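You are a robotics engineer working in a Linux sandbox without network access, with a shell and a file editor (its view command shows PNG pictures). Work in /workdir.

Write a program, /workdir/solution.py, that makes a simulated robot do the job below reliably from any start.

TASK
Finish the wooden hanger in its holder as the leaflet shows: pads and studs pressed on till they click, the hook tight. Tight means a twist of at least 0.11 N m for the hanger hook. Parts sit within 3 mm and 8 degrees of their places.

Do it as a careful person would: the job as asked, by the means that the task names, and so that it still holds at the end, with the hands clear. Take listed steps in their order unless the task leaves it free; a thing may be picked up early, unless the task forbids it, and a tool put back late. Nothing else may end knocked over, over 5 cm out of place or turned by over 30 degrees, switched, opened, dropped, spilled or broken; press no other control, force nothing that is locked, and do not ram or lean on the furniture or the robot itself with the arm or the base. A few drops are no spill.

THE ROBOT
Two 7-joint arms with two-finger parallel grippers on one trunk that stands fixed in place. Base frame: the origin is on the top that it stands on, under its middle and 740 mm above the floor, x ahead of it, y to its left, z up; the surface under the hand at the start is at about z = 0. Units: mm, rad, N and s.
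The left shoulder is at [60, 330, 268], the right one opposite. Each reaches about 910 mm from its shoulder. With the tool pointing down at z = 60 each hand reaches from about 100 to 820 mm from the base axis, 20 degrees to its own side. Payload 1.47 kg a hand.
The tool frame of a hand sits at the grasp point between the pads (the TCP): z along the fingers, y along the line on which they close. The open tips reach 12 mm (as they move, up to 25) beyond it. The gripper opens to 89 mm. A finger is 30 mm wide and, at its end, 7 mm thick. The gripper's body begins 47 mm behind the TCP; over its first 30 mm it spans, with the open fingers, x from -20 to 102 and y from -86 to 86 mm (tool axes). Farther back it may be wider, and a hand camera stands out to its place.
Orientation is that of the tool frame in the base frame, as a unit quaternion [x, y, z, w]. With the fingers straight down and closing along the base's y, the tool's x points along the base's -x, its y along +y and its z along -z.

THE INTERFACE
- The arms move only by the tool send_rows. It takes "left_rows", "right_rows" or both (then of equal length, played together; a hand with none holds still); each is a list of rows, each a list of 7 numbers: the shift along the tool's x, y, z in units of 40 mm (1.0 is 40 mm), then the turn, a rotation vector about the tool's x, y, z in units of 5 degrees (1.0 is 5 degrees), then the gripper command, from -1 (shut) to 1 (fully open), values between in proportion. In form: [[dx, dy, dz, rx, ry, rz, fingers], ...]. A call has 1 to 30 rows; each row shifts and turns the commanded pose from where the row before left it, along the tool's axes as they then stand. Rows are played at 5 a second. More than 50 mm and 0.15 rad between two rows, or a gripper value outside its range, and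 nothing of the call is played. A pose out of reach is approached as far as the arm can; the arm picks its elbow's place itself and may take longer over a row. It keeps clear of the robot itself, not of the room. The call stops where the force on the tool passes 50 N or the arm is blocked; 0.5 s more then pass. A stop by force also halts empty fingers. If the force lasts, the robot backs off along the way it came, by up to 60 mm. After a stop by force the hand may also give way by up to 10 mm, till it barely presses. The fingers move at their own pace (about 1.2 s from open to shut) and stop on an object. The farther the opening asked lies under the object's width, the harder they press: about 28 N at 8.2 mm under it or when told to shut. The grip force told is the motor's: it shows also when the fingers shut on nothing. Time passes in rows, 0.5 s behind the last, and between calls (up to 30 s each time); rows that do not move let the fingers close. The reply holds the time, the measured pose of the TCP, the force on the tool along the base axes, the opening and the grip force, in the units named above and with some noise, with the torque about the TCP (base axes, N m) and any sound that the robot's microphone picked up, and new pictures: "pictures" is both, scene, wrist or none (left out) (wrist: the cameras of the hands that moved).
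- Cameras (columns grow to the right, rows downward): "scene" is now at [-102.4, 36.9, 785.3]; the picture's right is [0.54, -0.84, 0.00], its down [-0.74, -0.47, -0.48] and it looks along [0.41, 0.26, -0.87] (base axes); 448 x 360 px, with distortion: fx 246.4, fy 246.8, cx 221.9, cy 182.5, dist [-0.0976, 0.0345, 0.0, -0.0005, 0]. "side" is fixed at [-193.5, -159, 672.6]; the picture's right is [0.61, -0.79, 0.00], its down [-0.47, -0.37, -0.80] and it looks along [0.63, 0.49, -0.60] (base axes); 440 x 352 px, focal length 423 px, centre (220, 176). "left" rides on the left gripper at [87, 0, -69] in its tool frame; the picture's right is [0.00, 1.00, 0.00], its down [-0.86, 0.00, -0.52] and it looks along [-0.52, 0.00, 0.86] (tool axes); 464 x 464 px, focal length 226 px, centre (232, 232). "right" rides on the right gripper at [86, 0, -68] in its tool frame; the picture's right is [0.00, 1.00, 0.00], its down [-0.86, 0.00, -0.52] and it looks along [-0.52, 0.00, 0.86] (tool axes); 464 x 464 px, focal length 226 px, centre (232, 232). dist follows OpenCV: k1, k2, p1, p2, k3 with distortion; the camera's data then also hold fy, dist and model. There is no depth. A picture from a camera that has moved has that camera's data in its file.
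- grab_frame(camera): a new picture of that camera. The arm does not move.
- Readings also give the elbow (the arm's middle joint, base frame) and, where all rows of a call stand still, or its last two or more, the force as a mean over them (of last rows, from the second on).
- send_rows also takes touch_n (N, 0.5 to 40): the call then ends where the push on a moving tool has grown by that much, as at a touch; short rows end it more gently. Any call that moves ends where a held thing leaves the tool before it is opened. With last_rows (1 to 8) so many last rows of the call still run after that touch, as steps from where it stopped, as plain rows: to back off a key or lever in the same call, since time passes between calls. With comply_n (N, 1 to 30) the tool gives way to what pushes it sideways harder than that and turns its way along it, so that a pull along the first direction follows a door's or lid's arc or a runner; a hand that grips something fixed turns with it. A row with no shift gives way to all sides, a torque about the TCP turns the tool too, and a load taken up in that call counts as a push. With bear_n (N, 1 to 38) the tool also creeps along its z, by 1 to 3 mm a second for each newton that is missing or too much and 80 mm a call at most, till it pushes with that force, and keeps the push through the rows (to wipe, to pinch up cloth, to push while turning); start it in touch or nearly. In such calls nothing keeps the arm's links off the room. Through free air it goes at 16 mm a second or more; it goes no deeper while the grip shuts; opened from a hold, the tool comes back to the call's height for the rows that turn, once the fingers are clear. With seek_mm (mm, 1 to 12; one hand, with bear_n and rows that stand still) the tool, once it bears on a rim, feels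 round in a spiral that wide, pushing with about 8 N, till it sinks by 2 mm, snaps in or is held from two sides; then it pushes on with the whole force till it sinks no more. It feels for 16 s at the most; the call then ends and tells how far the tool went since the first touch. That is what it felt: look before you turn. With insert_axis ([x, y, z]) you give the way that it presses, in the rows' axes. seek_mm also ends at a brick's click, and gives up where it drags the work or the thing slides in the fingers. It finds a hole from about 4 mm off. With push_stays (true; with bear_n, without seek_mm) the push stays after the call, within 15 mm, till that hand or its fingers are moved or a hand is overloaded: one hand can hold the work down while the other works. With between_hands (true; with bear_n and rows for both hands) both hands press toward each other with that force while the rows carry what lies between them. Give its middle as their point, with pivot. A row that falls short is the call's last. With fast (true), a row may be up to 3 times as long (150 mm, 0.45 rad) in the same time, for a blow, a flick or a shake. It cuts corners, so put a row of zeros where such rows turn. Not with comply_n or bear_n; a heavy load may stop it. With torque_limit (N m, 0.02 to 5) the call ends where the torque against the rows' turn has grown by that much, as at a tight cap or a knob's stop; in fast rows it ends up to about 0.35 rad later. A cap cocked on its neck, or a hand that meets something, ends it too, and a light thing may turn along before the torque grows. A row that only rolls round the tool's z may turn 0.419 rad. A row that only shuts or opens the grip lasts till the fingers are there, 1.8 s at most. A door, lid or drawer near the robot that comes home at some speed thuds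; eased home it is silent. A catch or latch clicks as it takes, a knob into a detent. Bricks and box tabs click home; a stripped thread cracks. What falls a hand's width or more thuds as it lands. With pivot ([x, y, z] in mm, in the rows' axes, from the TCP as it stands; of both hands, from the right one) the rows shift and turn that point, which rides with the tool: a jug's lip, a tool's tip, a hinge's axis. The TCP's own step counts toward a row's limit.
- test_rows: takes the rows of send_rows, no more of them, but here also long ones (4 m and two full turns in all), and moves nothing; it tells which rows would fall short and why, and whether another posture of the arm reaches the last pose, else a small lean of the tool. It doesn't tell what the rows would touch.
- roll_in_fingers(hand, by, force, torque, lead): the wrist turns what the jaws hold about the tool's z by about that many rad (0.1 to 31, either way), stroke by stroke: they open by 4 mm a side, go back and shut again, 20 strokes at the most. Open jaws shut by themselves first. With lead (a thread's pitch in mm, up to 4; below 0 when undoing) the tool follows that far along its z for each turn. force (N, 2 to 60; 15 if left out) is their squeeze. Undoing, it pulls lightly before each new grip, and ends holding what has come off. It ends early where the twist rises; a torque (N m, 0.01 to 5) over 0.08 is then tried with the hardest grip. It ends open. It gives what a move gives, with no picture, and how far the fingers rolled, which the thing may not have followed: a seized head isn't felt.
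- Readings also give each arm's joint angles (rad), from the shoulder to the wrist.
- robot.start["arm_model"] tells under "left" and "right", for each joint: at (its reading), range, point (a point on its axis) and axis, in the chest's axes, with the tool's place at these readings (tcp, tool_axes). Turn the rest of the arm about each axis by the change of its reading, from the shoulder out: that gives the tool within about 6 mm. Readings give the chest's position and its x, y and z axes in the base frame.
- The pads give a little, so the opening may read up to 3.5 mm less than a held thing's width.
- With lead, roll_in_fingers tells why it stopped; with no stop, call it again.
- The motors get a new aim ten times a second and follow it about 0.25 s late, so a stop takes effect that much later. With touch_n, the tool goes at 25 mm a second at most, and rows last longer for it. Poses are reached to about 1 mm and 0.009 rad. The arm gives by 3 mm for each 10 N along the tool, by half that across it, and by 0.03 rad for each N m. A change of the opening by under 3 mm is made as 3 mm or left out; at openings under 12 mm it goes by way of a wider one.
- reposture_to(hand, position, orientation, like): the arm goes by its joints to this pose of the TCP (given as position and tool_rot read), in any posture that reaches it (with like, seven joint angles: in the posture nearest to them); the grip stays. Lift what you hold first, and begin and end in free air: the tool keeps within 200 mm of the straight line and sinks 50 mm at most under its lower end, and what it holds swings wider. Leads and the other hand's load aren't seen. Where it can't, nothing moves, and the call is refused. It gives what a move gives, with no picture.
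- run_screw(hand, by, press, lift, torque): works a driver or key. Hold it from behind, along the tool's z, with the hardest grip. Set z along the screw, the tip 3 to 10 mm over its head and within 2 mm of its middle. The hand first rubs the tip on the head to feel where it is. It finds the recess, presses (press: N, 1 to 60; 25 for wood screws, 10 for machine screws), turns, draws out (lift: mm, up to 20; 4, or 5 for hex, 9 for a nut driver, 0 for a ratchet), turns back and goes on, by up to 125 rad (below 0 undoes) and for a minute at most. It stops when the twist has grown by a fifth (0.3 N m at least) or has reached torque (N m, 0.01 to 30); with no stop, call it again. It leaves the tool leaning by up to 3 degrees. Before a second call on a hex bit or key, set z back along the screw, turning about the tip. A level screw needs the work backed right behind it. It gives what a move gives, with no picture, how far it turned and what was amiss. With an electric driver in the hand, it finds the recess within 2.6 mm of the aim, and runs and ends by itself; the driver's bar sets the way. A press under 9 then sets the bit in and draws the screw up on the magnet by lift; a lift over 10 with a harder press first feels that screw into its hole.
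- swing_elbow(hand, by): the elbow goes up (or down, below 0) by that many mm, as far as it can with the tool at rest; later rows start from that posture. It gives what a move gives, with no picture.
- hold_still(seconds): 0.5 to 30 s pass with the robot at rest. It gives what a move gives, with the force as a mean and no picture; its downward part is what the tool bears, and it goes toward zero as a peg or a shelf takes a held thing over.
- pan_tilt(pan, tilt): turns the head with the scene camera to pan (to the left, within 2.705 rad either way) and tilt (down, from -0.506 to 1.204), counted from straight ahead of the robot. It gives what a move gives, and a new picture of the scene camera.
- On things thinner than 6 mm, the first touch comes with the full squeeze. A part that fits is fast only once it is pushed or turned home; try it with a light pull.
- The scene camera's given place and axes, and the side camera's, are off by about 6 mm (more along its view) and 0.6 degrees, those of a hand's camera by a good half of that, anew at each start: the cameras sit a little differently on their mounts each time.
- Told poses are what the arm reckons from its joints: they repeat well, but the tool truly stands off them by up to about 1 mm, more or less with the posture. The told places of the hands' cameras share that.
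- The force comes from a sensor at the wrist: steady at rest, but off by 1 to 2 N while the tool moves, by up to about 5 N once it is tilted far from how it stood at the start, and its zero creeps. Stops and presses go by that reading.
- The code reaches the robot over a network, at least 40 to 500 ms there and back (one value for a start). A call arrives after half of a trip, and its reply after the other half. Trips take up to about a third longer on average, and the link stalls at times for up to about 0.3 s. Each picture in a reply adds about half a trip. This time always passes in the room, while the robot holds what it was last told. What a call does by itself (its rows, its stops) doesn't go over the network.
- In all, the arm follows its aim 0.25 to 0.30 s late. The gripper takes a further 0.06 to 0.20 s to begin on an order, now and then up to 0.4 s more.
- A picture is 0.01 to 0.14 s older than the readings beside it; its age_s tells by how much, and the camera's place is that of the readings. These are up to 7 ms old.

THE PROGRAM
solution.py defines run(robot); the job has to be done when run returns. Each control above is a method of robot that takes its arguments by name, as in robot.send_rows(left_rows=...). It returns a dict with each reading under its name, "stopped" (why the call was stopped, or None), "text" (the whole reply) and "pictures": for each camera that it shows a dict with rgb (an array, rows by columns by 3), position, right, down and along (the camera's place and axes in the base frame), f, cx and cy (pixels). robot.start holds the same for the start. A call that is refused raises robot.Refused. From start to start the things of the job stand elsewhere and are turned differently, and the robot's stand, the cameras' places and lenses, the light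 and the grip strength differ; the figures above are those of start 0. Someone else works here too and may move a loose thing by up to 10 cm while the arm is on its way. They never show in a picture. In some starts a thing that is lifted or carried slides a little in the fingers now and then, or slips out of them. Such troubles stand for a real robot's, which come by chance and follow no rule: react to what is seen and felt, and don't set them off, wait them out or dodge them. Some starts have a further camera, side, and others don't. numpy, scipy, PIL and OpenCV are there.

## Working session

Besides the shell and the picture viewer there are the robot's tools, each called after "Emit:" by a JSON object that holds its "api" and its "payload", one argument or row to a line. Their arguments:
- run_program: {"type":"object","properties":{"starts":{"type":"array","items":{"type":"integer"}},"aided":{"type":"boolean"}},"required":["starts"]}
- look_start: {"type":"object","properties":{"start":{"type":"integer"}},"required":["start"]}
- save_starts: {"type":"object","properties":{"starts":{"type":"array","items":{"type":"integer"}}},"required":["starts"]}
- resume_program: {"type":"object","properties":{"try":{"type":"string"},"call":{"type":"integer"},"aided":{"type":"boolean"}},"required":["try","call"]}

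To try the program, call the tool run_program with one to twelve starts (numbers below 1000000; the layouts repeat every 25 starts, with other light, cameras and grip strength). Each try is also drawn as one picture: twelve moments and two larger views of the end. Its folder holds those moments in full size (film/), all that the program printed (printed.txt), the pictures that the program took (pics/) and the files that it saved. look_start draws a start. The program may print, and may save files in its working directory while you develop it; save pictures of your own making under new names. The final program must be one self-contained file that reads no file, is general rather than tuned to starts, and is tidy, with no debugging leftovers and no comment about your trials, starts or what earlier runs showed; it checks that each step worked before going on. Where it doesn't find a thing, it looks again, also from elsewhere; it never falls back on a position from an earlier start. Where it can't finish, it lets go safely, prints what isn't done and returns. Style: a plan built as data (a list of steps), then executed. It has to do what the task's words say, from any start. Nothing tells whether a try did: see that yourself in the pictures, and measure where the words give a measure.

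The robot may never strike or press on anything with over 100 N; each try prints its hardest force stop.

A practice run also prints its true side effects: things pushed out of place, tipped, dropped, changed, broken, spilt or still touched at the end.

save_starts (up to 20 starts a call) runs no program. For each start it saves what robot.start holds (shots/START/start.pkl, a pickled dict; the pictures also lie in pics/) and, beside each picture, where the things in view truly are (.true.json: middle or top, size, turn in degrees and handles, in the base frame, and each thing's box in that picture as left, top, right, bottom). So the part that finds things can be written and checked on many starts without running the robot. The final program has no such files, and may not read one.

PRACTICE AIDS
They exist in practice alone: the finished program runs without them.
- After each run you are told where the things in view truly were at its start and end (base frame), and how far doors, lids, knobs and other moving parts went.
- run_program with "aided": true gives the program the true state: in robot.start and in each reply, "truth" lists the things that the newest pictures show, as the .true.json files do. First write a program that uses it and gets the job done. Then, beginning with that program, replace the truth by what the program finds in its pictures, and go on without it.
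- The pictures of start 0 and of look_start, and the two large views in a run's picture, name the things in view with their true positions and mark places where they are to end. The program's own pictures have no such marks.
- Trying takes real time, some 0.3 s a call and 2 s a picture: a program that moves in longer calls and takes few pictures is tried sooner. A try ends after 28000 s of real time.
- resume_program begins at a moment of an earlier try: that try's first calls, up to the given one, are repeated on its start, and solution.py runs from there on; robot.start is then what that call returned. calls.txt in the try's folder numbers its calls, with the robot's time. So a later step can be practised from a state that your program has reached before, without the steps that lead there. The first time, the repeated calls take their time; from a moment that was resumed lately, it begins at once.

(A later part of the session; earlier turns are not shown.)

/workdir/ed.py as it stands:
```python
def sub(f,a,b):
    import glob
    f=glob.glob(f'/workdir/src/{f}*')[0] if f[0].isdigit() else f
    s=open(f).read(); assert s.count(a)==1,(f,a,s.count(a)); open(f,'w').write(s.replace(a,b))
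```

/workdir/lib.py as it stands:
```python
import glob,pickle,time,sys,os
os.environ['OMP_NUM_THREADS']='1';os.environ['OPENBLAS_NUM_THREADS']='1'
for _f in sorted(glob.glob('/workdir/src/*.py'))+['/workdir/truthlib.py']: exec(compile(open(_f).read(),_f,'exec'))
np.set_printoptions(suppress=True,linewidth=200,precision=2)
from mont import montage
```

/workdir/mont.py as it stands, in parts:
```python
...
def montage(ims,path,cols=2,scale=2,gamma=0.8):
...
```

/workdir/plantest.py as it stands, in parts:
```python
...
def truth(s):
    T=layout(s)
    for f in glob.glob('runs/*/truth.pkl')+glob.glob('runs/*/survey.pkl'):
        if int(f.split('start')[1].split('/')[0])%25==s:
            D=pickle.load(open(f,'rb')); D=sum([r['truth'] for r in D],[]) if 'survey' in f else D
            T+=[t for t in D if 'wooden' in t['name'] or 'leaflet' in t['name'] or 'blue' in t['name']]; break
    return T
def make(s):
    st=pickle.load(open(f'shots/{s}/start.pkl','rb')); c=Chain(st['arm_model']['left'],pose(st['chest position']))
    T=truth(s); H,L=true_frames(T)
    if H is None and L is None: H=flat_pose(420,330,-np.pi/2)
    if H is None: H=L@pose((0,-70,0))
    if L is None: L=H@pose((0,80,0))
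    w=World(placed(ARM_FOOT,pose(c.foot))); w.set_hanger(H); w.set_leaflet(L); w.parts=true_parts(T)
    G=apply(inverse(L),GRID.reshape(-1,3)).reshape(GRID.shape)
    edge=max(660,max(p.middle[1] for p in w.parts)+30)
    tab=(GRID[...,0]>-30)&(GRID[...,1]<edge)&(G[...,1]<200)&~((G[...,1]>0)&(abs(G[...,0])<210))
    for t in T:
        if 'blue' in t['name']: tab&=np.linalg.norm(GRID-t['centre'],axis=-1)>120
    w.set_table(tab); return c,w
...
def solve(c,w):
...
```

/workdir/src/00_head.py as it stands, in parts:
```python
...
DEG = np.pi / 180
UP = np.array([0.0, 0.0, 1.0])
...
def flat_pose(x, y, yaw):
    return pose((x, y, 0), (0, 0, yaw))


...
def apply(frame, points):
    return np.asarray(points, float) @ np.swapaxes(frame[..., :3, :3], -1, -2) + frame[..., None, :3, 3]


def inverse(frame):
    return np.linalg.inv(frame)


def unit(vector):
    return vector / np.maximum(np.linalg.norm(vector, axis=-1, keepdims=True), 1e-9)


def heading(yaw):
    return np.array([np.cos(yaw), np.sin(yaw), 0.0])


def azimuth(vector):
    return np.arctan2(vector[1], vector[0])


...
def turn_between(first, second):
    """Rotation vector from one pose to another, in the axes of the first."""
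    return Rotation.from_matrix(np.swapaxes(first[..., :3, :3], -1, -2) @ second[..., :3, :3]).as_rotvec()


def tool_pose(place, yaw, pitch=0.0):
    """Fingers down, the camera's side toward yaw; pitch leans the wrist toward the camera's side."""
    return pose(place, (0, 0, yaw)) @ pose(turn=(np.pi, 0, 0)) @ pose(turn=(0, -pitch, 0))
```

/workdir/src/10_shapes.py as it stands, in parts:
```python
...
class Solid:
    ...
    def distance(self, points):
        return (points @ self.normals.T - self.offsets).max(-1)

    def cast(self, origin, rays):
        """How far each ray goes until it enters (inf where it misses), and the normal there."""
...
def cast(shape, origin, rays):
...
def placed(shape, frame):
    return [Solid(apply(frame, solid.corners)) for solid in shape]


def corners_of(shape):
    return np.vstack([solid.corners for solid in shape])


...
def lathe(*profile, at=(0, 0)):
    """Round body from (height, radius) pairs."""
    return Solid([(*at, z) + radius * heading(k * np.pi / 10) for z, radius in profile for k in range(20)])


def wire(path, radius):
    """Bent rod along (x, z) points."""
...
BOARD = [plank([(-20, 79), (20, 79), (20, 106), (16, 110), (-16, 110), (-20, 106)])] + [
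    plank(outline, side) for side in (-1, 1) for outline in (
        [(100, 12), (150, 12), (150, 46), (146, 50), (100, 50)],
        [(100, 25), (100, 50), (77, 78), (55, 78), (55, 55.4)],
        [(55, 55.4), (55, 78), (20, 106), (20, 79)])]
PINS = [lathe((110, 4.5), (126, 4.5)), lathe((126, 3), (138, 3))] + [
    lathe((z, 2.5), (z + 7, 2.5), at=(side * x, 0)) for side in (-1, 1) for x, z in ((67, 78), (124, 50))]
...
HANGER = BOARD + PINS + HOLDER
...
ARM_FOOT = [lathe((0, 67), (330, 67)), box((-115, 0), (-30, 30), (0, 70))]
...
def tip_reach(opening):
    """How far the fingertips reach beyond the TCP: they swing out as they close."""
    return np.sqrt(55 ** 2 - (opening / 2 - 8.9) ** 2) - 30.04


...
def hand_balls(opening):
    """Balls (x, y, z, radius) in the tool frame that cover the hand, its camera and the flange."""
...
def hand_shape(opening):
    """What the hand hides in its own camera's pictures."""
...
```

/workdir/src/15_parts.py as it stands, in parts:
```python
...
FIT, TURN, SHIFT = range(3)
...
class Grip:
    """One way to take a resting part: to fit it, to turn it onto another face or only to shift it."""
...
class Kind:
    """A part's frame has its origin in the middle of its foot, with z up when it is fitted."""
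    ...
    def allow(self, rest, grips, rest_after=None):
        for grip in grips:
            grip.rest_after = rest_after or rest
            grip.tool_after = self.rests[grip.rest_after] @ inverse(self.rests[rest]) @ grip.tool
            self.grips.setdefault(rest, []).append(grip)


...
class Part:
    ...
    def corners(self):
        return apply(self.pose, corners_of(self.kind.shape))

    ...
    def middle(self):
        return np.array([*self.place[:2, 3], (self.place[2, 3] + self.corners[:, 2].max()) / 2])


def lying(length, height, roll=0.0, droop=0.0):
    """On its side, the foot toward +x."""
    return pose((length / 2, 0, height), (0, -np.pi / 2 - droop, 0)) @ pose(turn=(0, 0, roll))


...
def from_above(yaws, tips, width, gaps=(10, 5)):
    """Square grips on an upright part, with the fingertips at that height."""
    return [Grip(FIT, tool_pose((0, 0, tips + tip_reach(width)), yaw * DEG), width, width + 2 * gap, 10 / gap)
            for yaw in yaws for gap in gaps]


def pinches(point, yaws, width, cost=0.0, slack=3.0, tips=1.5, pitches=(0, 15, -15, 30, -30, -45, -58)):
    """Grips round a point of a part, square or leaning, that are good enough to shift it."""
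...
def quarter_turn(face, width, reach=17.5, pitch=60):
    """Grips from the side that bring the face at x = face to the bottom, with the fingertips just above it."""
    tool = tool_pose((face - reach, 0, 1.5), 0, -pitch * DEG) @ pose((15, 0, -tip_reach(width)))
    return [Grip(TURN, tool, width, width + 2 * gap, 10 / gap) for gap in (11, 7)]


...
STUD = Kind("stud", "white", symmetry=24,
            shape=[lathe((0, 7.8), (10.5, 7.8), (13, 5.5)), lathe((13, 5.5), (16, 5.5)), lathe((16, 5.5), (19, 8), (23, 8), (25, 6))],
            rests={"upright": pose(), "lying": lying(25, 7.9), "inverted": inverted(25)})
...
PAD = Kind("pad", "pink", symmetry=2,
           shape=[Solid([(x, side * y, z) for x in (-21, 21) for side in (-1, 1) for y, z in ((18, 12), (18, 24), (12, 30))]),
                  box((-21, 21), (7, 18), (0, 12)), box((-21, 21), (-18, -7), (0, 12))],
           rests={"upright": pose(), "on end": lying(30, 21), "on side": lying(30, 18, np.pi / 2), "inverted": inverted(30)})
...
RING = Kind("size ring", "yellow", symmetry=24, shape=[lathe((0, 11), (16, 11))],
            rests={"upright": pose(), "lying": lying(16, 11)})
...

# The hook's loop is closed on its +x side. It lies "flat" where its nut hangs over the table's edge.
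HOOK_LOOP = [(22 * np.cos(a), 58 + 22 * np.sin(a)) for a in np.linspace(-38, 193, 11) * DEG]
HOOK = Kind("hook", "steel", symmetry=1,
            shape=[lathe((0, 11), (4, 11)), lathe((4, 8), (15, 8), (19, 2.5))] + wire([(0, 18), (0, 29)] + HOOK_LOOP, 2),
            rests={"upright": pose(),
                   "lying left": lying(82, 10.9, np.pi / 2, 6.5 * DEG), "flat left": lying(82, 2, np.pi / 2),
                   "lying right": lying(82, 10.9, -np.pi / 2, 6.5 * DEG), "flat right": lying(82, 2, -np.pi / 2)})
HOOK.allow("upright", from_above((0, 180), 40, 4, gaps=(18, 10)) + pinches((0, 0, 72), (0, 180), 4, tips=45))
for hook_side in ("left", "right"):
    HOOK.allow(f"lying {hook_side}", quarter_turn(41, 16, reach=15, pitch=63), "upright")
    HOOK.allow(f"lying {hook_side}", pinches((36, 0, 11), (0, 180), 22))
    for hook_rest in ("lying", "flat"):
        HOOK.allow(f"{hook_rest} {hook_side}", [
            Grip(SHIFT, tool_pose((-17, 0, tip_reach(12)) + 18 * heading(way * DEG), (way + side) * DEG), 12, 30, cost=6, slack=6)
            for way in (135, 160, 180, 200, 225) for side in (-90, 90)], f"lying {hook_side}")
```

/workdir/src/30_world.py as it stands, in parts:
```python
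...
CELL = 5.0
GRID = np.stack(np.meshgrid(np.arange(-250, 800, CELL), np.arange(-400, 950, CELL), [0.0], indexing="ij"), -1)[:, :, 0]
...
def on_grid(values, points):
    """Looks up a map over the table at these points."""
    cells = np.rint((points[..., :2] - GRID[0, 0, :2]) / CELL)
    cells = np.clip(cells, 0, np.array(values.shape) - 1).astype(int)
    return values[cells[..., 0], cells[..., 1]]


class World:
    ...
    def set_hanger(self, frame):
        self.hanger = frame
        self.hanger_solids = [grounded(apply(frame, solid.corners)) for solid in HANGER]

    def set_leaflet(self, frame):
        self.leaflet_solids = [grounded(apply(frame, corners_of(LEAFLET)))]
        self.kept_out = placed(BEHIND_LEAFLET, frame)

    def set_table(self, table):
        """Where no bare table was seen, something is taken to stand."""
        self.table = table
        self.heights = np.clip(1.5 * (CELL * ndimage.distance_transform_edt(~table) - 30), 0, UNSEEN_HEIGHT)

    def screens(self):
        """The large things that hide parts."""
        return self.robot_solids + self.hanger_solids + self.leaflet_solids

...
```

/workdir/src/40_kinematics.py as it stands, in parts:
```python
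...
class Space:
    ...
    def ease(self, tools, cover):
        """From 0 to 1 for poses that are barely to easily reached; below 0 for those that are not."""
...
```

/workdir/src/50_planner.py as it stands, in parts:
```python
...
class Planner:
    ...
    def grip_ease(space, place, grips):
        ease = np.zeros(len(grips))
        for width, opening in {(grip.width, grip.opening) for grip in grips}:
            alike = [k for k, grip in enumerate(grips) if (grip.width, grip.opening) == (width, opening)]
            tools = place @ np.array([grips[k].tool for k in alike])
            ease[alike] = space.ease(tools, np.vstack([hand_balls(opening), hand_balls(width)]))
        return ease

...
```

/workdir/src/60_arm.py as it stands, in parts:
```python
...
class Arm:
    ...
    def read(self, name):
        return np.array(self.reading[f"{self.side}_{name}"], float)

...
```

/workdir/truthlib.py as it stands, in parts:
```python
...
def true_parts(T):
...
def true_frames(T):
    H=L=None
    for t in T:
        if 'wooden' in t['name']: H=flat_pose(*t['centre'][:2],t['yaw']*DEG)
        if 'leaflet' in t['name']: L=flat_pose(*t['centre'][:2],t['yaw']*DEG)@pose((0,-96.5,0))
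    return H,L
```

View /workdir/v/a.png

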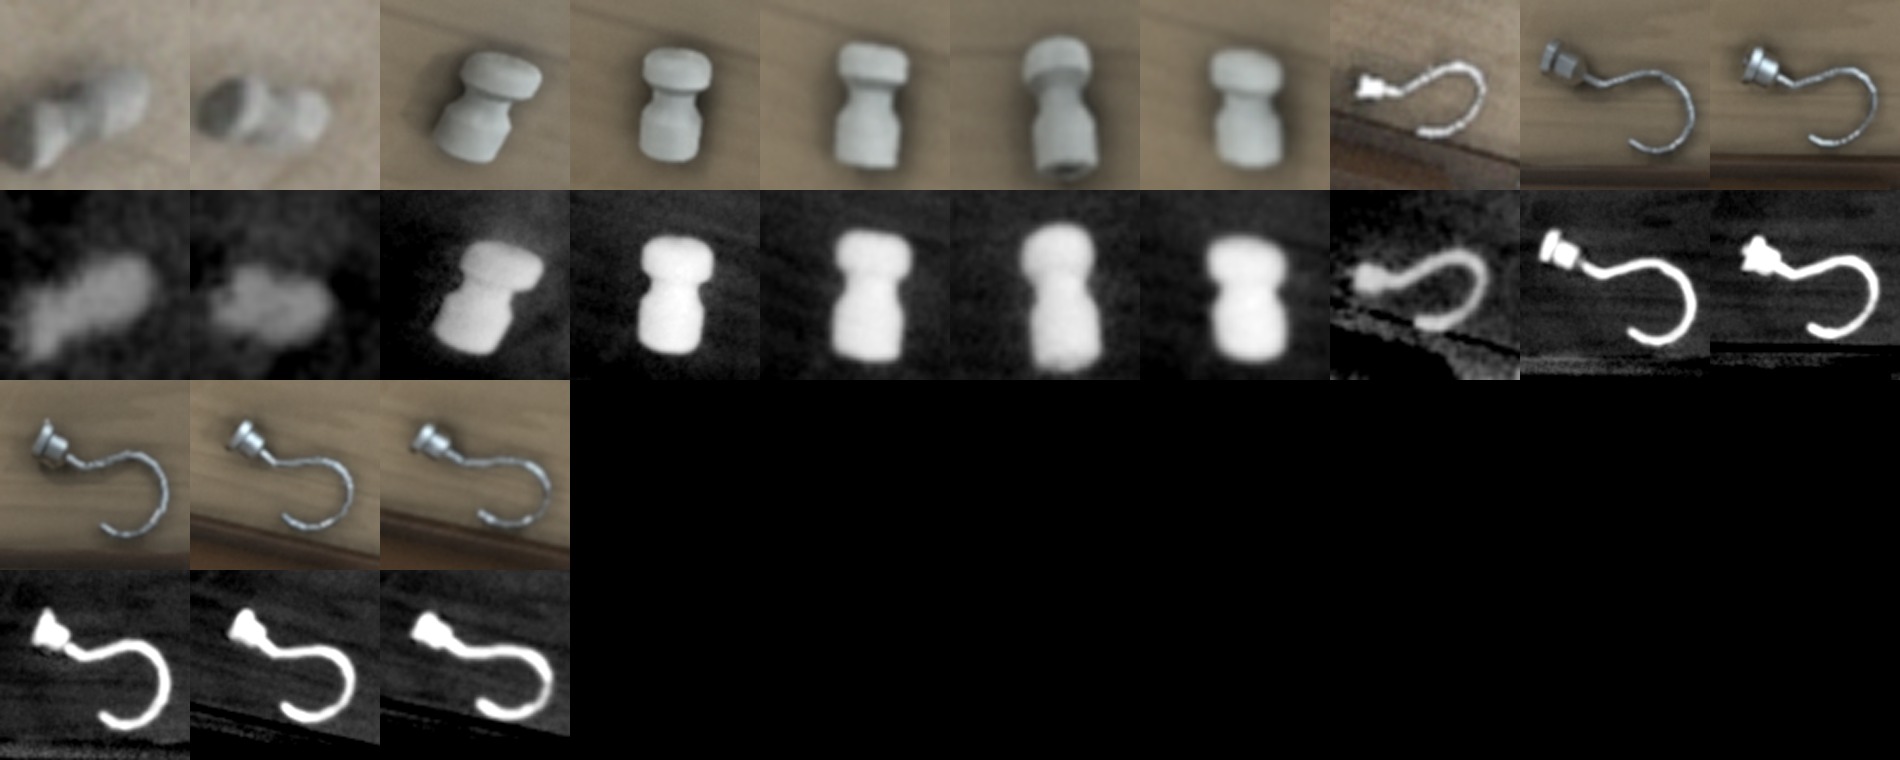

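```bash
cd /workdir && python3 - <<'E'
from ed import sub
s=open('src/15_parts.py').read(); s=s[:s.index("# The hook's loop")]+'''# The hook's loop is closed on its +x side.
HOOK_LOOP = [(22 * np.cos(a), 58 + 22 * np.sin(a)) for a in np.linspace(-38, 193, 11) * DEG]
HOOK = Kind("hook", "pale", symmetry=1,
            shape=[lathe((0, 11), (4, 11)), lathe((4, 8), (15, 8), (19, 2.5))] + wire([(0, 18), (0, 29)] + HOOK_LOOP, 2),
            rests={"upright": pose(), "lying left": lying(82, 10.9, np.pi / 2, 6.5 * DEG),
                   "lying right": lying(82, 10.9, -np.pi / 2, 6.5 * DEG)})
HOOK.allow("upright", from_above((0, 180), 40, 4, gaps=(18, 10)) + pinches((0, 0, 72), (0, 180), 4, tips=45))
for hook_rest in ("lying left", "lying right"):
    HOOK.allow(hook_rest, quarter_turn(41, 16, reach=15, pitch=63), "upright")
    HOOK.allow(hook_rest, pinches((36, 0, 11), (0, 180), 22))
    # With one finger inside the loop and the fingertips on the table.
    HOOK.allow(hook_rest, [Grip(SHIFT, tool_pose((-17, 0, tip_reach(12)) + 18 * heading(way * DEG), (way + side) * DEG),
                                12, 30, cost=6, slack=6) for way in (135, 160, 180, 200, 225) for side in (-90, 90)])

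'''
open('src/15_parts.py','w').write(s.replace('"white"','"pale"'))
sub('50',"            ease[alike] = space.ease(tools, np.vstack([hand_balls(opening), hand_balls(width)]))\n","""            over_table = on_grid(space.world.table, apply(tools, [(0, 0, 20)])[:, 0])
            ease[alike] = over_table * space.ease(tools, np.vstack([hand_balls(opening), hand_balls(width)]))
""")
E
cat > src/65_vision.py <<'E'

# ---------------------------------------------------------------- pictures

def blurred(image, sigma):
    return cv2.GaussianBlur(np.asarray(image, np.float32), (0, 0), sigma)


def grown(mask, pixels):
    disc = cv2.getStructuringElement(cv2.MORPH_ELLIPSE, (2 * pixels + 1, 2 * pixels + 1))
    return cv2.dilate(mask.astype(np.uint8), disc) > 0


def shrunk(mask, pixels):
    return ~grown(~mask, pixels)


def sample(image, pixels):
    return cv2.remap(np.asarray(image, np.float32), pixels.astype(np.float32), None, cv2.INTER_LINEAR)


class View:
    """A picture of a hand's camera. The mount, which the camera's views share, corrects its told pose."""

    def __init__(self, picture, tool, opening, mount):
        axes = np.c_[picture["right"], picture["down"], picture["along"]]
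        self.told = pose(picture["position"], Rotation.from_matrix(axes).as_rotvec())
        self.mount, self.tool, self.opening = mount, tool, opening
        self.focal, self.centre = picture["f"], np.array([picture["cx"], picture["cy"]]) - 0.5
        self.size = np.array(picture["rgb"].shape[1::-1])
        red, green, blue = np.moveaxis(np.log(blurred(picture["rgb"], 0.5) + 4), 2, 0)
        self.tones = np.dstack([red - green, green - blue, (red + green + blue) / 3])
        self.unhidden = ~self.mask(hand_shape(opening), tool, 4)
        self.bare, self.scores = None, {}

    @property
    def pose(self):
        return self.told @ self.mount

    @property
    def eye(self):
        return self.pose[:3, 3]

    def pixels(self, local):
        return local[..., :2] / np.maximum(local[..., 2:], 1) * self.focal + self.centre

    def project(self, points):
        return self.pixels(apply(inverse(self.pose), points))

    def scale(self, point):
        """Pixels to the mm at this point."""
        return self.focal / max(apply(inverse(self.pose), [point])[0, 2], 40)

    def on_level(self, pixels, z=0.0):
        """Where the rays of these pixels meet a level plane."""
        rays = np.concatenate([(pixels - self.centre) / self.focal, np.ones_like(pixels[..., :1])], -1) @ self.pose[:3, :3].T
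        return self.eye + rays * (z - self.eye[2]) / np.minimum(rays[..., 2:], -0.01)

    def draw(self, shape, frame, corner, size, fineness=1):
        """The shape's silhouette in a window of the picture, from 0 to 1."""
        canvas = np.zeros((size[1] * fineness, size[0] * fineness), np.uint8)
        to_camera = inverse(self.pose) @ frame
        for solid in shape:
            local = apply(to_camera, solid.corners)
            ahead = local[:, 2] > 15
            if not ahead.all():
                front, back = local[ahead][:, None], local[~ahead]
                cuts = front + (back - front) * (front[..., 2:] - 15) / (front[..., 2:] - back[:, 2:])
                local = np.vstack([local[ahead], cuts.reshape(-1, 3)])
            if len(local):
                outline = ((self.pixels(local) - corner + 0.5) * fineness - 0.5) * 8
                cv2.fillConvexPoly(canvas, cv2.convexHull(np.rint(outline).astype(np.int32)), 255, shift=3)
        return cv2.resize(canvas, tuple(size), interpolation=cv2.INTER_AREA) / np.float32(255)

    def mask(self, shape, frame=np.eye(4), margin=1):
        return grown(self.draw(shape, frame, (0, 0), self.size) > 0, margin)

    def sort_colours(self, table, screens):
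        """Scores each pixel for the colours of the job's things, as they differ from the table's wood."""
        pixels = np.dstack(np.meshgrid(*map(np.arange, self.size))).astype(float)
        self.bare = self.unhidden & on_grid(table, self.on_level(pixels)) & ~self.mask(screens)
        wood = np.median(self.tones[self.bare if self.bare.sum() > 2000 else self.unhidden], axis=0)
        red, yellow, light = np.moveaxis(self.tones - wood, 2, 0)
        warmth, rosiness = red + yellow, red - 0.7 * yellow
        woody = (np.abs(blurred(rosiness, 1)) < 0.05) & (np.abs(blurred(warmth, 1)) < 0.17) & (light > -0.6)
        # Glare pales the wood, so paleness counts from that of the wood close by.
        level = np.clip(128 + 250 * np.where(self.bare, warmth, 0), 0, 255).astype(np.uint8)
        paleness = ((cv2.medianBlur(level, 2 * int(12000 / self.eye[2]) + 1) - 128.0) / 250 - warmth) / 0.28
        scores = {"wood": woody, "pink": rosiness / 0.5, "yellow": (yellow - 2.2 * np.maximum(red, 0)) / 0.8,
                  "pale": np.minimum(paleness, 2 - np.abs(rosiness) / 0.08), "paper": (warmth < -0.15) & (light > 0),
                  "brown": (warmth > 0.2) | ((light < -0.35) & (warmth > -0.3))}
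        self.scores = {colour: np.clip(score, -0.2, 1).astype(np.float32) for colour, score in scores.items()}


def table_map(views, colour, z=0.0, screens=()):
    """The share of the views that show this colour over each cell of the table."""
    votes, voters = 0, 0.2
    for view in views:
        pixels = view.project(GRID + z * UP)
        seen = sample(view.unhidden & ~view.mask(screens), pixels)
        votes, voters = votes + seen * sample(view.scores[colour], pixels), voters + seen
    return votes / voters


def best_placement(layers, yaws, allowed):
    """The frame at which rectangles (xs, ys) collect the highest sum of means of their maps, and that sum."""
    offsets = GRID[:101, :101] - GRID[50, 50]
    best = -np.inf, None
    for yaw in yaws:
        x, y, _ = np.moveaxis(apply(flat_pose(0, 0, -yaw), offsets), 2, 0)
        total = 0
        for values, xs, ys in layers:
            inside = np.clip(np.min([x - xs[0], xs[1] - x, y - ys[0], ys[1] - y], axis=0) / CELL + 0.5, 0, 1)
            total = total + cv2.filter2D(values, -1, inside / inside.sum())
        cell = np.unravel_index(np.where(allowed, total, -np.inf).argmax(), total.shape)
        if total[cell] > best[0]:
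            best = total[cell], flat_pose(*GRID[cell][:2], yaw)
    return best[::-1]


# ---------------------------------------------------------------- finding the hanger, the leaflet and the table

def find_hanger(views):
    brown, wood = table_map(views, "brown", 12), table_map(views, "wood", 12)
    layers = [(brown - wood, (-160, 160), (-35, 35))] + [((wood - brown) / 4, xs, ys) for xs, ys in (
        ((-160, 160), (-60, -35)), ((-160, 160), (35, 50)), ((-190, -160), (-35, 35)), ((160, 190), (-35, 35)))]
    frame, merit = best_placement(layers, np.arange(-180, 0, 2) * DEG, True)
    return frame if merit > 0.8 else None


def find_leaflet(views, world):
    paper, wood = (table_map(views, colour, screens=world.screens()) for colour in ("paper", "wood"))
    layers = [(paper - wood, (-210, 210), (0, 25)), ((wood - paper) / 2, (-210, 210), (-20, 0)),
              ((wood - paper) / 8, (-240, -210), (0, 25)), ((wood - paper) / 8, (210, 240), (0, 25))]
    behind = apply(inverse(world.hanger), GRID)[..., 1] > 30
    frame, merit = best_placement(layers, azimuth(world.hanger[:, 0]) + np.arange(-36, 36, 1.0) * DEG, behind)
    return frame if merit > 0.8 else None


def find_table(views, world):
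    """The wood that the holder stands on, with the gaps filled that small things leave in it."""
    under_holder = world.hanger_solids[len(BOARD + PINS)].distance(GRID) < 15
    wood = (table_map(views, "wood", screens=world.screens()) > 0.45) | under_holder
    patches = ndimage.label(grown(shrunk(wood, 1), 1))[0]
    return shrunk(grown(patches == np.median(patches[under_holder]), 8), 9)


def visible_edges(view, frame, screens):
    """Points on the hanger's edges that show in the view (hanger's frame), and the way across each in the picture."""
    eye = apply(inverse(frame), [view.eye])[0]
    segments = []
    for solid in HANGER:
        rim = solid.corners[cv2.convexHull(view.project(apply(frame, solid.corners)).astype(np.float32), returnPoints=False)[:, 0]]
        segments += zip(rim, np.roll(rim, 1, axis=0)) if solid in PINS else solid.creases
    counts = [int(np.linalg.norm(end - start) / 3) + 1 for start, end in segments]
    points = np.vstack([start + (np.arange(n)[:, None] + 0.5) / n * (end - start) for (start, end), n in zip(segments, counts)])
    steps = np.repeat([(end - start) / n for (start, end), n in zip(segments, counts)], counts, axis=0)
    aside = 0.4 * unit(np.cross(steps, points - eye))
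    (left, left_normals), (right, right_normals) = (cast(HANGER, eye, unit(points + side * aside - eye)) for side in (-1, 1))
    shown = np.minimum(left, right) > np.linalg.norm(points - eye, axis=1) - 3
    shown &= (np.maximum(left, right) > np.minimum(left, right) + 5) | ((left_normals * right_normals).sum(1) < 0.82)
    pixels = view.project(apply(frame, points))
    shown &= sample(view.unhidden & ~view.mask(screens, margin=4), pixels[None])[0] > 0.99
    shown &= ((pixels > 8) & (pixels < view.size - 9)).all(1)
    along = view.project(apply(frame, points + steps)) - pixels
    return points[shown], (along[:, ::-1] * (1, -1))[shown]


def fit_hanger(views, frame, screens, leeway, widths):
    """Lays the hanger's edges on those in the views, catching them from ever fewer pixels (widths) away.

    The leeway says how far the frame (x, y, yaw) and the camera's mount (shift, turn) may be expected
    to change. Corrects the mount and returns the frame.
    """
    mount, offsets, leeway = views[0].mount, np.arange(-9, 9.1, 0.5), np.array(leeway)
    total = np.zeros(9)

    def seen(view, points, change):
        camera = view.pose @ pose(change[3:6], change[6:])
        return view.pixels(apply(inverse(camera) @ frame @ flat_pose(*change[:3]), points))

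    for width in widths:
        slopes, strengths, lengths = [np.zeros((0, 9))], [np.zeros((0, len(offsets)))], [[]]
        for view in views:
            points, across = visible_edges(view, frame, screens)
            if len(points):
                pixels = seen(view, points, np.zeros(9))
                slopes.append(np.array([((seen(view, points, nudge / 100) - pixels) * unit(across)).sum(1) * 100
                                        for nudge in np.diag(leeway)]).T)
                tones = sample(view.tones * (1.5, 1.5, 1), pixels[:, None] + offsets[:, None] * unit(across)[:, None])
                strength = (np.gradient(tones, axis=1) ** 2).sum(2)
                strengths.append(strength / (strength.sum(1, keepdims=True) + 0.01))
                lengths.append(np.linalg.norm(across, axis=1))
        slopes, strengths, lengths = np.vstack(slopes), np.vstack(strengths), np.concatenate(lengths)
        change = np.zeros(9)
        for _ in range(15):
            pull = strengths * np.exp(-0.5 * ((offsets - (slopes @ change)[:, None]) / width) ** 2) * lengths[:, None] / 10
            change = np.linalg.solve(slopes.T @ (pull.sum(1)[:, None] * slopes) + np.eye(9), slopes.T @ pull @ offsets - total)
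        total += change
        change *= leeway
        frame = frame @ flat_pose(*change[:3])
        mount[:] = mount @ pose(change[3:6], change[6:])
    return frame


# ---------------------------------------------------------------- finding the parts

class Patch:
    """A window of a view round a point, with the scores for one colour."""

    def __init__(self, view, valid, colour, point, radius):
        self.view, self.scale = view, view.scale(point)
        half = int(radius * self.scale * 1.25) + 4
        self.corner, self.size = np.rint(view.project([point])[0]) - half, (2 * half + 1, 2 * half + 1)
        pixels = self.corner + np.dstack(np.meshgrid(*map(np.arange, self.size)))
        self.valid = sample(valid, pixels) > 0.5
        self.score = sample(view.scores[colour], pixels) * self.valid

    def draw(self, shape, frame):
        return blurred(self.view.draw(shape, frame, self.corner, self.size, 3), 0.8)


def fit_silhouette(shape, posed, patches, nudges, rounds=5):
    """Finds the change for which posed(change) lays the shape's silhouette on the patches' scores.

    Returns it with the support: the correlation of the two, less where the shape is faint or mostly hidden.
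    """
    change = np.zeros(len(nudges))
    for turn in range(rounds + 1):
        slopes, errors, matches, weights = [np.eye(len(nudges)) * 0.3], [np.zeros(len(nudges))], [0], [0.05]
        for patch in patches:
            drawn = patch.draw(shape, posed(change))
            near = grown(drawn > 0.2, int(2 + 4 * patch.scale)) & patch.valid
            if drawn[near].sum() < 0.3 * drawn.sum() + 3:
                continue
            model, score = drawn[near] - drawn[near].mean(), patch.score[near] - patch.score[near].mean()
            gain = max(model @ score / (model @ model + 1e-6), 0)
            matches.append(gain * np.linalg.norm(model) / (np.linalg.norm(score) + 1e-6) * min(1, gain / 0.3))
            weights.append((drawn[near].sum() / drawn.sum()) ** 2 * np.sqrt(patch.scale))
            if turn < rounds:
                slope = np.array([(patch.draw(shape, posed(change + nudge)) - patch.draw(shape, posed(change - nudge)))[near]
                                  for nudge in np.diag(nudges)]).T
                slopes.append(gain * (slope - slope.mean(0)) / 2)
                errors.append(score - gain * model)
        step = np.clip(np.linalg.lstsq(np.vstack(slopes), np.concatenate(errors), rcond=None)[0], -4, 4)
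        if np.abs(step).max() < 0.1:
            break
        change += step * nudges
    return change, np.average(matches, weights=weights)


def rough_guesses(kind, patch):
    """For each way to rest, the places where the part best matches the patch."""
    guesses = []
    for rest, lie in kind.rests.items():
        height = Part(kind, rest, np.eye(4)).middle[2]
        centre = patch.corner + patch.size[0] // 2
        reach = patch.size[0] // 4
        turns = kind.symmetry if abs(lie[2, 2]) > 0.9 else 1
        matches = []
        for yaw in np.arange(0, 360 / turns, 15) * DEG:
            drawn = patch.draw(kind.shape, flat_pose(*patch.view.on_level(centre, height)[:2], yaw) @ lie)
            near = grown(drawn > 0.2, int(2 + 4 * patch.scale))
            model = np.float32(near * (drawn - drawn.sum() / max(near.sum(), 1)))
            _, match, _, at = cv2.minMaxLoc(cv2.matchTemplate(np.pad(patch.score, reach), model, cv2.TM_CCORR))
            matches.append((match / (np.linalg.norm(model) + 1), yaw, patch.view.on_level(centre + at - reach, height)))
        for before, (match, yaw, point), after in zip(matches[-1:] + matches, matches, matches[1:] + matches):
            if match >= max(before[0], after[0]):
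                guesses.append(Part(kind, rest, flat_pose(*point[:2], yaw), match))
    guesses.sort(key=lambda guess: -guess.support)
    return [guess for guess in guesses[:8] if guess.support >= 0.8 * guesses[0].support]


def find_parts(kind, views, others, near=None):
    """The parts of this kind that the views show beside the others, the best supported first."""
    hiding = [solid for other in others for solid in placed(other.kind.shape, other.pose)]
    valids = [view.bare & ~view.mask(hiding, margin=2) for view in views]
    radius = np.linalg.norm(np.ptp(corners_of(kind.shape), axis=0)) / 2 + 4
    found = []
    for view, valid in zip(views, valids):
        blobs = grown(valid & (blurred(view.scores[kind.colour] * valid, 0.7) > 0.25), 1)
        _, _, stats, centres = cv2.connectedComponentsWithStats(blobs.astype(np.uint8))
        for (_, _, width, height, _), centre in zip(stats[1:], centres[1:]):
            point = view.on_level(centre, 10 if near is None else near[2])
            scale = view.scale(point)
            if not 0.45 < max(width, height) / scale / radius < 7:
                continue
            if near is not None and np.linalg.norm(point - near) > radius + 15:
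                continue
            if any(np.linalg.norm(view.project([part.middle])[0] - centre) < 0.6 * radius * scale
                   for part in found if part.support > 0.75):
                continue
            guesses = rough_guesses(kind, Patch(view, valid, kind.colour, point, 1.3 * radius))
            for guess in guesses:
                patches = [Patch(*seen, kind.colour, guess.middle, radius) for seen in zip(views, valids)]
                place, lie = guess.place, kind.rests[guess.rest]
                change, guess.support = fit_silhouette(kind.shape, lambda change: place @ flat_pose(*change) @ lie,
                                                       [patch for patch in patches if patch.valid.any()], (0.7, 0.7, 1 / radius))
                guess.place = place @ flat_pose(*change)
            found += sorted(guesses, key=lambda guess: -guess.support)[:1]
    found.sort(key=lambda part: -part.support)
    return [part for k, part in enumerate(found)
            if all(np.linalg.norm(part.middle - better.middle) > 0.7 * radius for better in found[:k])]

E
cat > t.py <<'E'
from plantest import *
def views_of(R,mount):
    return [View(r['pictures']['left'],pose(q['left_position'],Rotation.from_quat(q['left_tool_rot']).as_rotvec()),q['left_opening'],mount) for r in R for q in [r.get('st',r)]]
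def fp(T): return np.r_[T[:2,3],azimuth(T[:,0])/DEG]
I=[]
for s,R in [(0,[pickle.load(open(f'runs/004_start0/snap{i:02d}.pkl','rb')) for i in range(15)]),(10,[pickle.load(open(f'runs/011_start10/snap{i:02d}.pkl','rb')) for i in range(10)])]+[(s,pickle.load(open(f'runs/013_start{s}/survey.pkl','rb'))) for s in (6,9)]:
    t=time.time(); mount=np.eye(4); V=views_of(R,mount); w=World(placed(ARM_FOOT,pose((60,330,0))))
    for v in V: v.sort_colours((np.linalg.norm(GRID-(60,330,0),axis=2)<300)&(GRID[...,0]>40),w.screens())
    H=find_hanger(V); H2=fit_hanger(V,H,w.screens(),[10,10,.05,3,3,3,.01,.01,.01],(4,2.5,1.5,1)); w.set_hanger(H2)
    L=find_leaflet(V,w); w.set_leaflet(L); w.set_table(find_table(V,w)); TH,TL=true_frames(truth(s)+R[-1].get('truth',[]))
    print(s,fp(H),fp(H2),fp(TH),'mount',mount[:3,3],turn_between(np.eye(4),mount)/DEG,'leaf',fp(inverse(TL)@L),round(time.time()-t,1))
    for v in V: v.sort_colours(w.table,w.screens())
    for k,n in((PAD,2),(RING,1),(HOOK,1),(STUD,2)):
        t=time.time(); F=find_parts(k,V,w.parts); w.parts+=F[:n]
        print('  ',k.name,round(time.time()-t,1),*[(p.rest,min((fp(inverse(q.place)@p.place) for q in true_parts(truth(s)) if q.kind is k),key=lambda e:np.hypot(*e[:2])).round(1).tolist(),round(float(p.support),2)) for p in F[:n+1]])
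    I.append(np.dstack([w.table*255,table_map(V,'wood',screens=w.screens())*255,w.heights*2]).astype('u1')[::-1,::-1])
montage(I,'v/a.png',4,1.5,1)
E
python3 t.py
```

```text
Traceback (most recent call last):
  File "/workdir/t.py", line 7, in <module>
    t=time.time(); mount=np.eye(4); V=views_of(R,mount); w=World(placed(ARM_FOOT,pose((60,330,0))))
                                      ~~~~~~~~^^^^^^^^^
  File "/workdir/t.py", line 3, in views_of
    return [View(r['pictures']['left'],pose(q['left_position'],Rotation.from_quat(q['left_tool_rot']).as_rotvec()),q['left_opening'],mount) for r in R for q in [r.get('st',r)]]
                                            ~^^^^^^^^^^^^^^^^^
KeyError: 'left_position'
```

View /workdir/v/a.png

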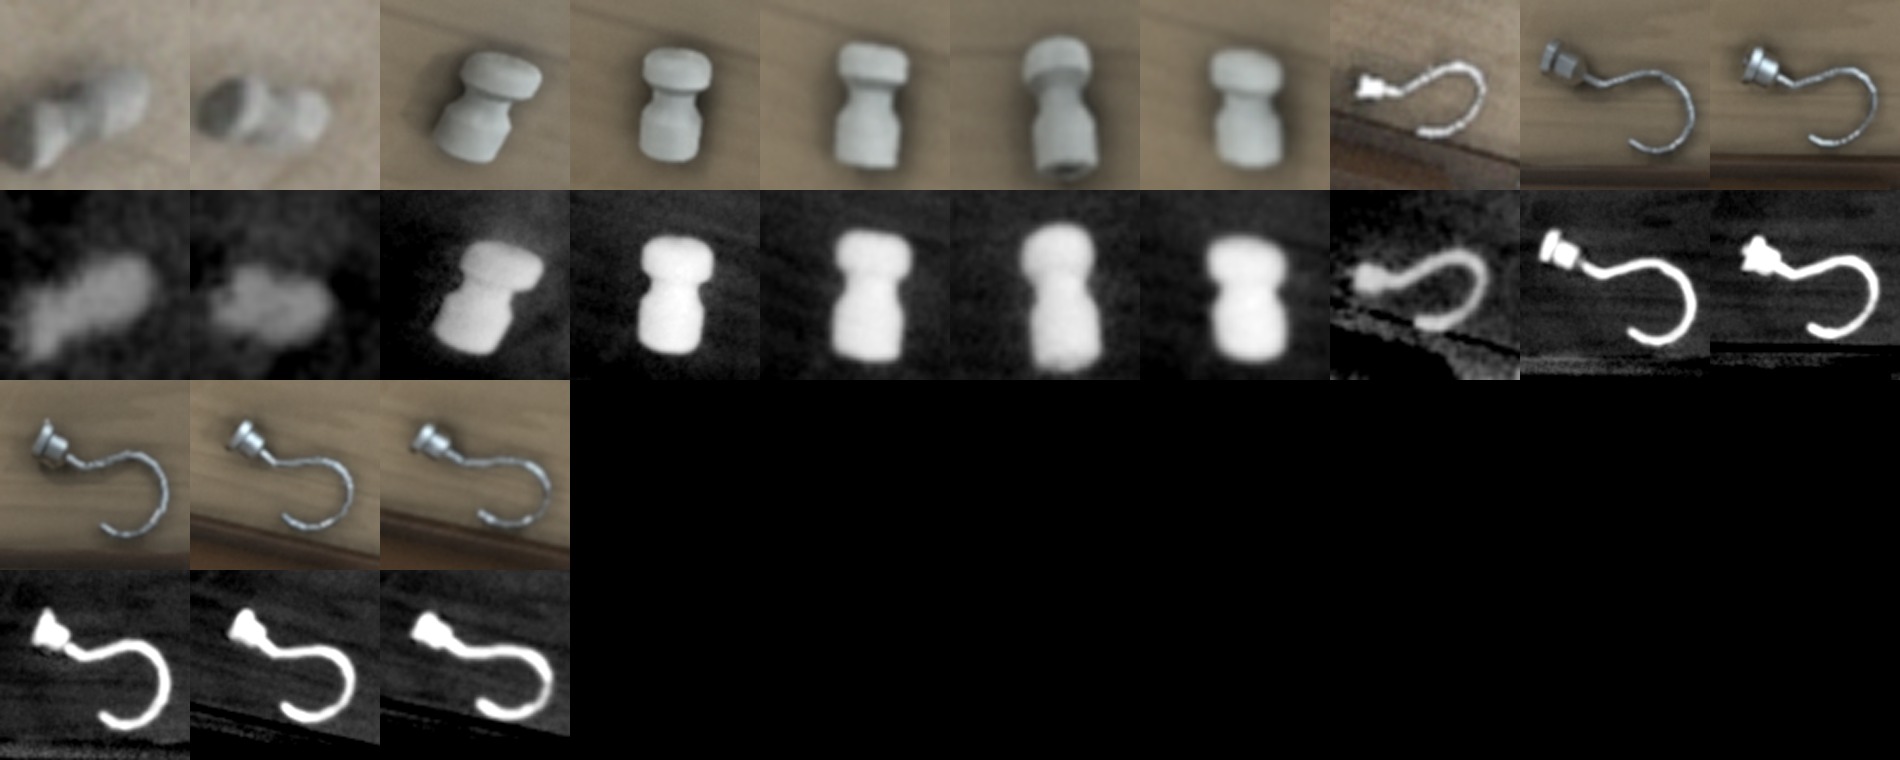

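```bash
cd /workdir && cat >> plantest.py <<'E'
def views_of(R,mount):
    out=[]
    for r in R:
        q=r.get('st',r); side=list(r['pictures'])[0]; p=r['pictures'][side]
        if 'left_position' in q: T=pose(q[side+'_position'],Rotation.from_quat(q[side+'_tool_rot']).as_rotvec())
        else:
            C=pose(p['position']);C[:3,:3]=np.c_[p['right'],p['down'],p['along']]; K=pose((85.8,.3,-70.5)); K[:3,:3]=np.array([[0,1,0],[-.856,0,-.517],[-.517,0,.856]]).T; T=C@inverse(K)
        out.append(View(p,T,q.get(side+'_opening',88.8),mount))
    return out
def fp(T): return np.r_[T[:2,3],azimuth(T[:,0])/DEG]
E
sed -i '2,4d' t.py && python3 t.py
```

```text
Traceback (most recent call last):
  File "/workdir/t.py", line 7, in <module>
    L=find_leaflet(V,w); w.set_leaflet(L); w.set_table(find_table(V,w)); TH,TL=true_frames(truth(s)+R[-1].get('truth',[]))
                         ~~~~~~~~~~~~~^^^
  File "/workdir/src/30_world.py", line 31, in set_leaflet
    self.leaflet_solids = [grounded(apply(frame, corners_of(LEAFLET)))]
                                    ~~~~~^^^^^^^^^^^^^^^^^^^^^^^^^^^^
  File "/workdir/src/00_head.py", line 44, in apply
    return np.asarray(points, float) @ np.swapaxes(frame[..., :3, :3], -1, -2) + frame[..., None, :3, 3]
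                                                   ~~~~~^^^^^^^^^^^^^
TypeError: 'NoneType' object is not subscriptable
```

```bash
cd /workdir && python3 - <<'E'
from ed import sub
sub('t.py',"L=find_leaflet(V,w); w.set_leaflet(L)","L=find_leaflet(V,w); L=true_frames(truth(s))[1] if L is None else L; w.set_leaflet(L)")
sub('t.py',"I=[]\n","I=[]\nimport lib\n_b=best_placement\ndef bp(*a): r=_b(*a); print('merit',r[1]); return r\nlib.best_placement=bp\n")
E
python3 t.py
```

```text
merit 1.1524918
merit 0.5387156
0 [ 445.  195. -104.] [ 450.58  196.09 -103.9 ] [ 448.  189. -104.] mount [ 5.04 -0.92 -0.36] [ 0.25 -0.05 -0.7 ] leaf [-0.  0. -0.] 3.8
   pad 2.6 ('upright', [-6.1, 2.2, -179.7], 0.97) ('upright', [-4.5, -5.3, 179.9], 0.96)
   size ring 0.1 ('upright', [-1.5, -6.7, -177.3], 0.96)
   hook 18.7 ('lying right', [-6.3, -3.8, -0.8], 0.81) ('lying left', [220.2, -22.5, -122.8], 0.71)
   stud 3.4 ('lying', [0.2, 6.8, -1.1], 0.94) ('lying', [6.3, -3.2, -2.3], 0.92) ('lying', [345.4, 178.5, -159.5], 0.65)
merit 1.37283
merit 1.2771631
10 [250. 435. -76.] [244.79 435.07 -75.55] [245. 435. -76.] mount [-1.55 -1.94 -0.5 ] [ 0.42 -0.26  0.32] leaf [ 6.13 -0.39  0.45] 3.0
   pad 1.2 ('upright', [-0.3, -0.9, -180.0], 0.96) ('upright', [-0.1, -0.0, 179.5], 0.96) ('inverted', [891.5, -118.0, 162.4], 0.32)
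   size ring 0.1 ('upright', [0.9, 0.9, 144.0], 0.92) ('lying', [235.5, -186.6, 152.0], 0.5)
   hook 32.4 ('lying right', [-0.4, 0.6, -0.7], 0.85) ('lying right', [-303.7, -129.9, 31.0], 0.72)
   stud 9.4 ('lying', [-0.6, 1.2, 85.7], 0.92) ('lying', [1.0, 0.9, -0.4], 0.92) ('lying', [241.0, -285.5, -125.2], 0.77)
merit 1.2958349
merit 1.3109757
6 [420. 495. -92.] [419.62 500.03 -91.63] [420. 500. -91.] mount [-0.01  0.3  -6.19] [0.2  0.25 0.03] leaf [0.54 2.56 0.37] 2.6
   pad 0.5 ('upright', [0.5, 0.4, -0.2], 0.97) ('upright', [0.6, -0.4, 180.0], 0.97)
   size ring 0.1 ('upright', [1.0, 0.4, -164.3], 0.95)
   hook 18.2 ('lying right', [-0.3, -0.3, -0.3], 0.72) ('upright', [-77.5, -212.0, 13.1], 0.66)
   stud 5.5 ('lying', [0.5, 0.4, 0.1], 0.93) ('lying', [0.8, 0.9, -2.1], 0.91) ('lying', [-1187.1, 415.2, 62.6], 0.76)
merit 1.405473
merit 1.2753441
9 [350. 405. -86.] [350.   407.02 -86.78] [350. 407. -87.] mount [-0.27 -0.74  0.34] [0.25 0.2  0.06] leaf [5.75 3.24 0.22] 2.6
   pad 0.5 ('upright', [-0.3, -0.4, 179.9], 0.97) ('on side', [-0.3, -0.7, 95.2], 0.88)
   size ring 0.1 ('upright', [0.0, 0.1, -139.1], 0.93)
   hook 17.8 ('lying right', [-0.9, 0.1, -0.1], 0.76) ('upright', [291.0, -244.5, 145.1], 0.63)
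   stud 5.0 ('lying', [0.7, -1.4, 1.3], 0.96) ('lying', [-0.7, -0.1, -0.0], 0.93) ('lying', [133.7, 291.7, 30.4], 0.63)
```

```bash
cd /workdir && cat > t2.py <<'E'
from plantest import *
R=[pickle.load(open(f'runs/004_start0/snap{i:02d}.pkl','rb')) for i in range(15)]
mount=np.eye(4); V=views_of(R,mount)
H=fit_hanger(V,flat_pose(448,189,-104*DEG),[],[10,10,.05,3,3,3,.01,.01,.01],(4,2.5,1.5,1,1))
print(fp(H),mount[:3,3],turn_between(np.eye(4),mount)/DEG)
I=[]
for v in sorted(V,key=lambda v:-np.linalg.norm(visible_edges(v,H,[])[1],axis=1).sum())[:6]:
    pts,_=visible_edges(v,H,[]); px=v.project(apply(H,pts)); lo=np.maximum(px.min(0)-8,0).astype(int); hi=(px.max(0)+8).astype(int); S=3
    im=cv2.resize(R[V.index(v)]['pictures']['left']['rgb'][lo[1]:hi[1],lo[0]:hi[0]],None,fx=S,fy=S,interpolation=2)
    for a in (px-lo+.5)*S: cv2.circle(im,tuple(a.astype(int)),1,(0,255,0),-1)
    I.append(im if im.shape[0]<im.shape[1] else np.rot90(im)); print(I[-1].shape,fp(inverse(H)@fit_hanger([v],H,[],[3,3,.01]+[1e-6]*6,(1.5,1))))
montage([i[:520,:960] for i in I[:4]],'v/a.png',2,1,.65)
E
python3 t2.py
```

```text
[ 450.57  195.98 -103.9 ] [ 4.95 -0.9  -0.34] [ 0.25 -0.06 -0.7 ]
(609, 1290, 3) [-0.09  0.45  0.01]
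(600, 1014, 3) [ 0.23  0.21 -0.18]
(645, 990, 3) [-0.4   0.2   0.03]
(438, 933, 3) [-0.07  0.48  0.08]
(375, 906, 3) [ 0.49 -0.16 -0.06]
(306, 921, 3) [-0.16 -0.48 -0.07]
```

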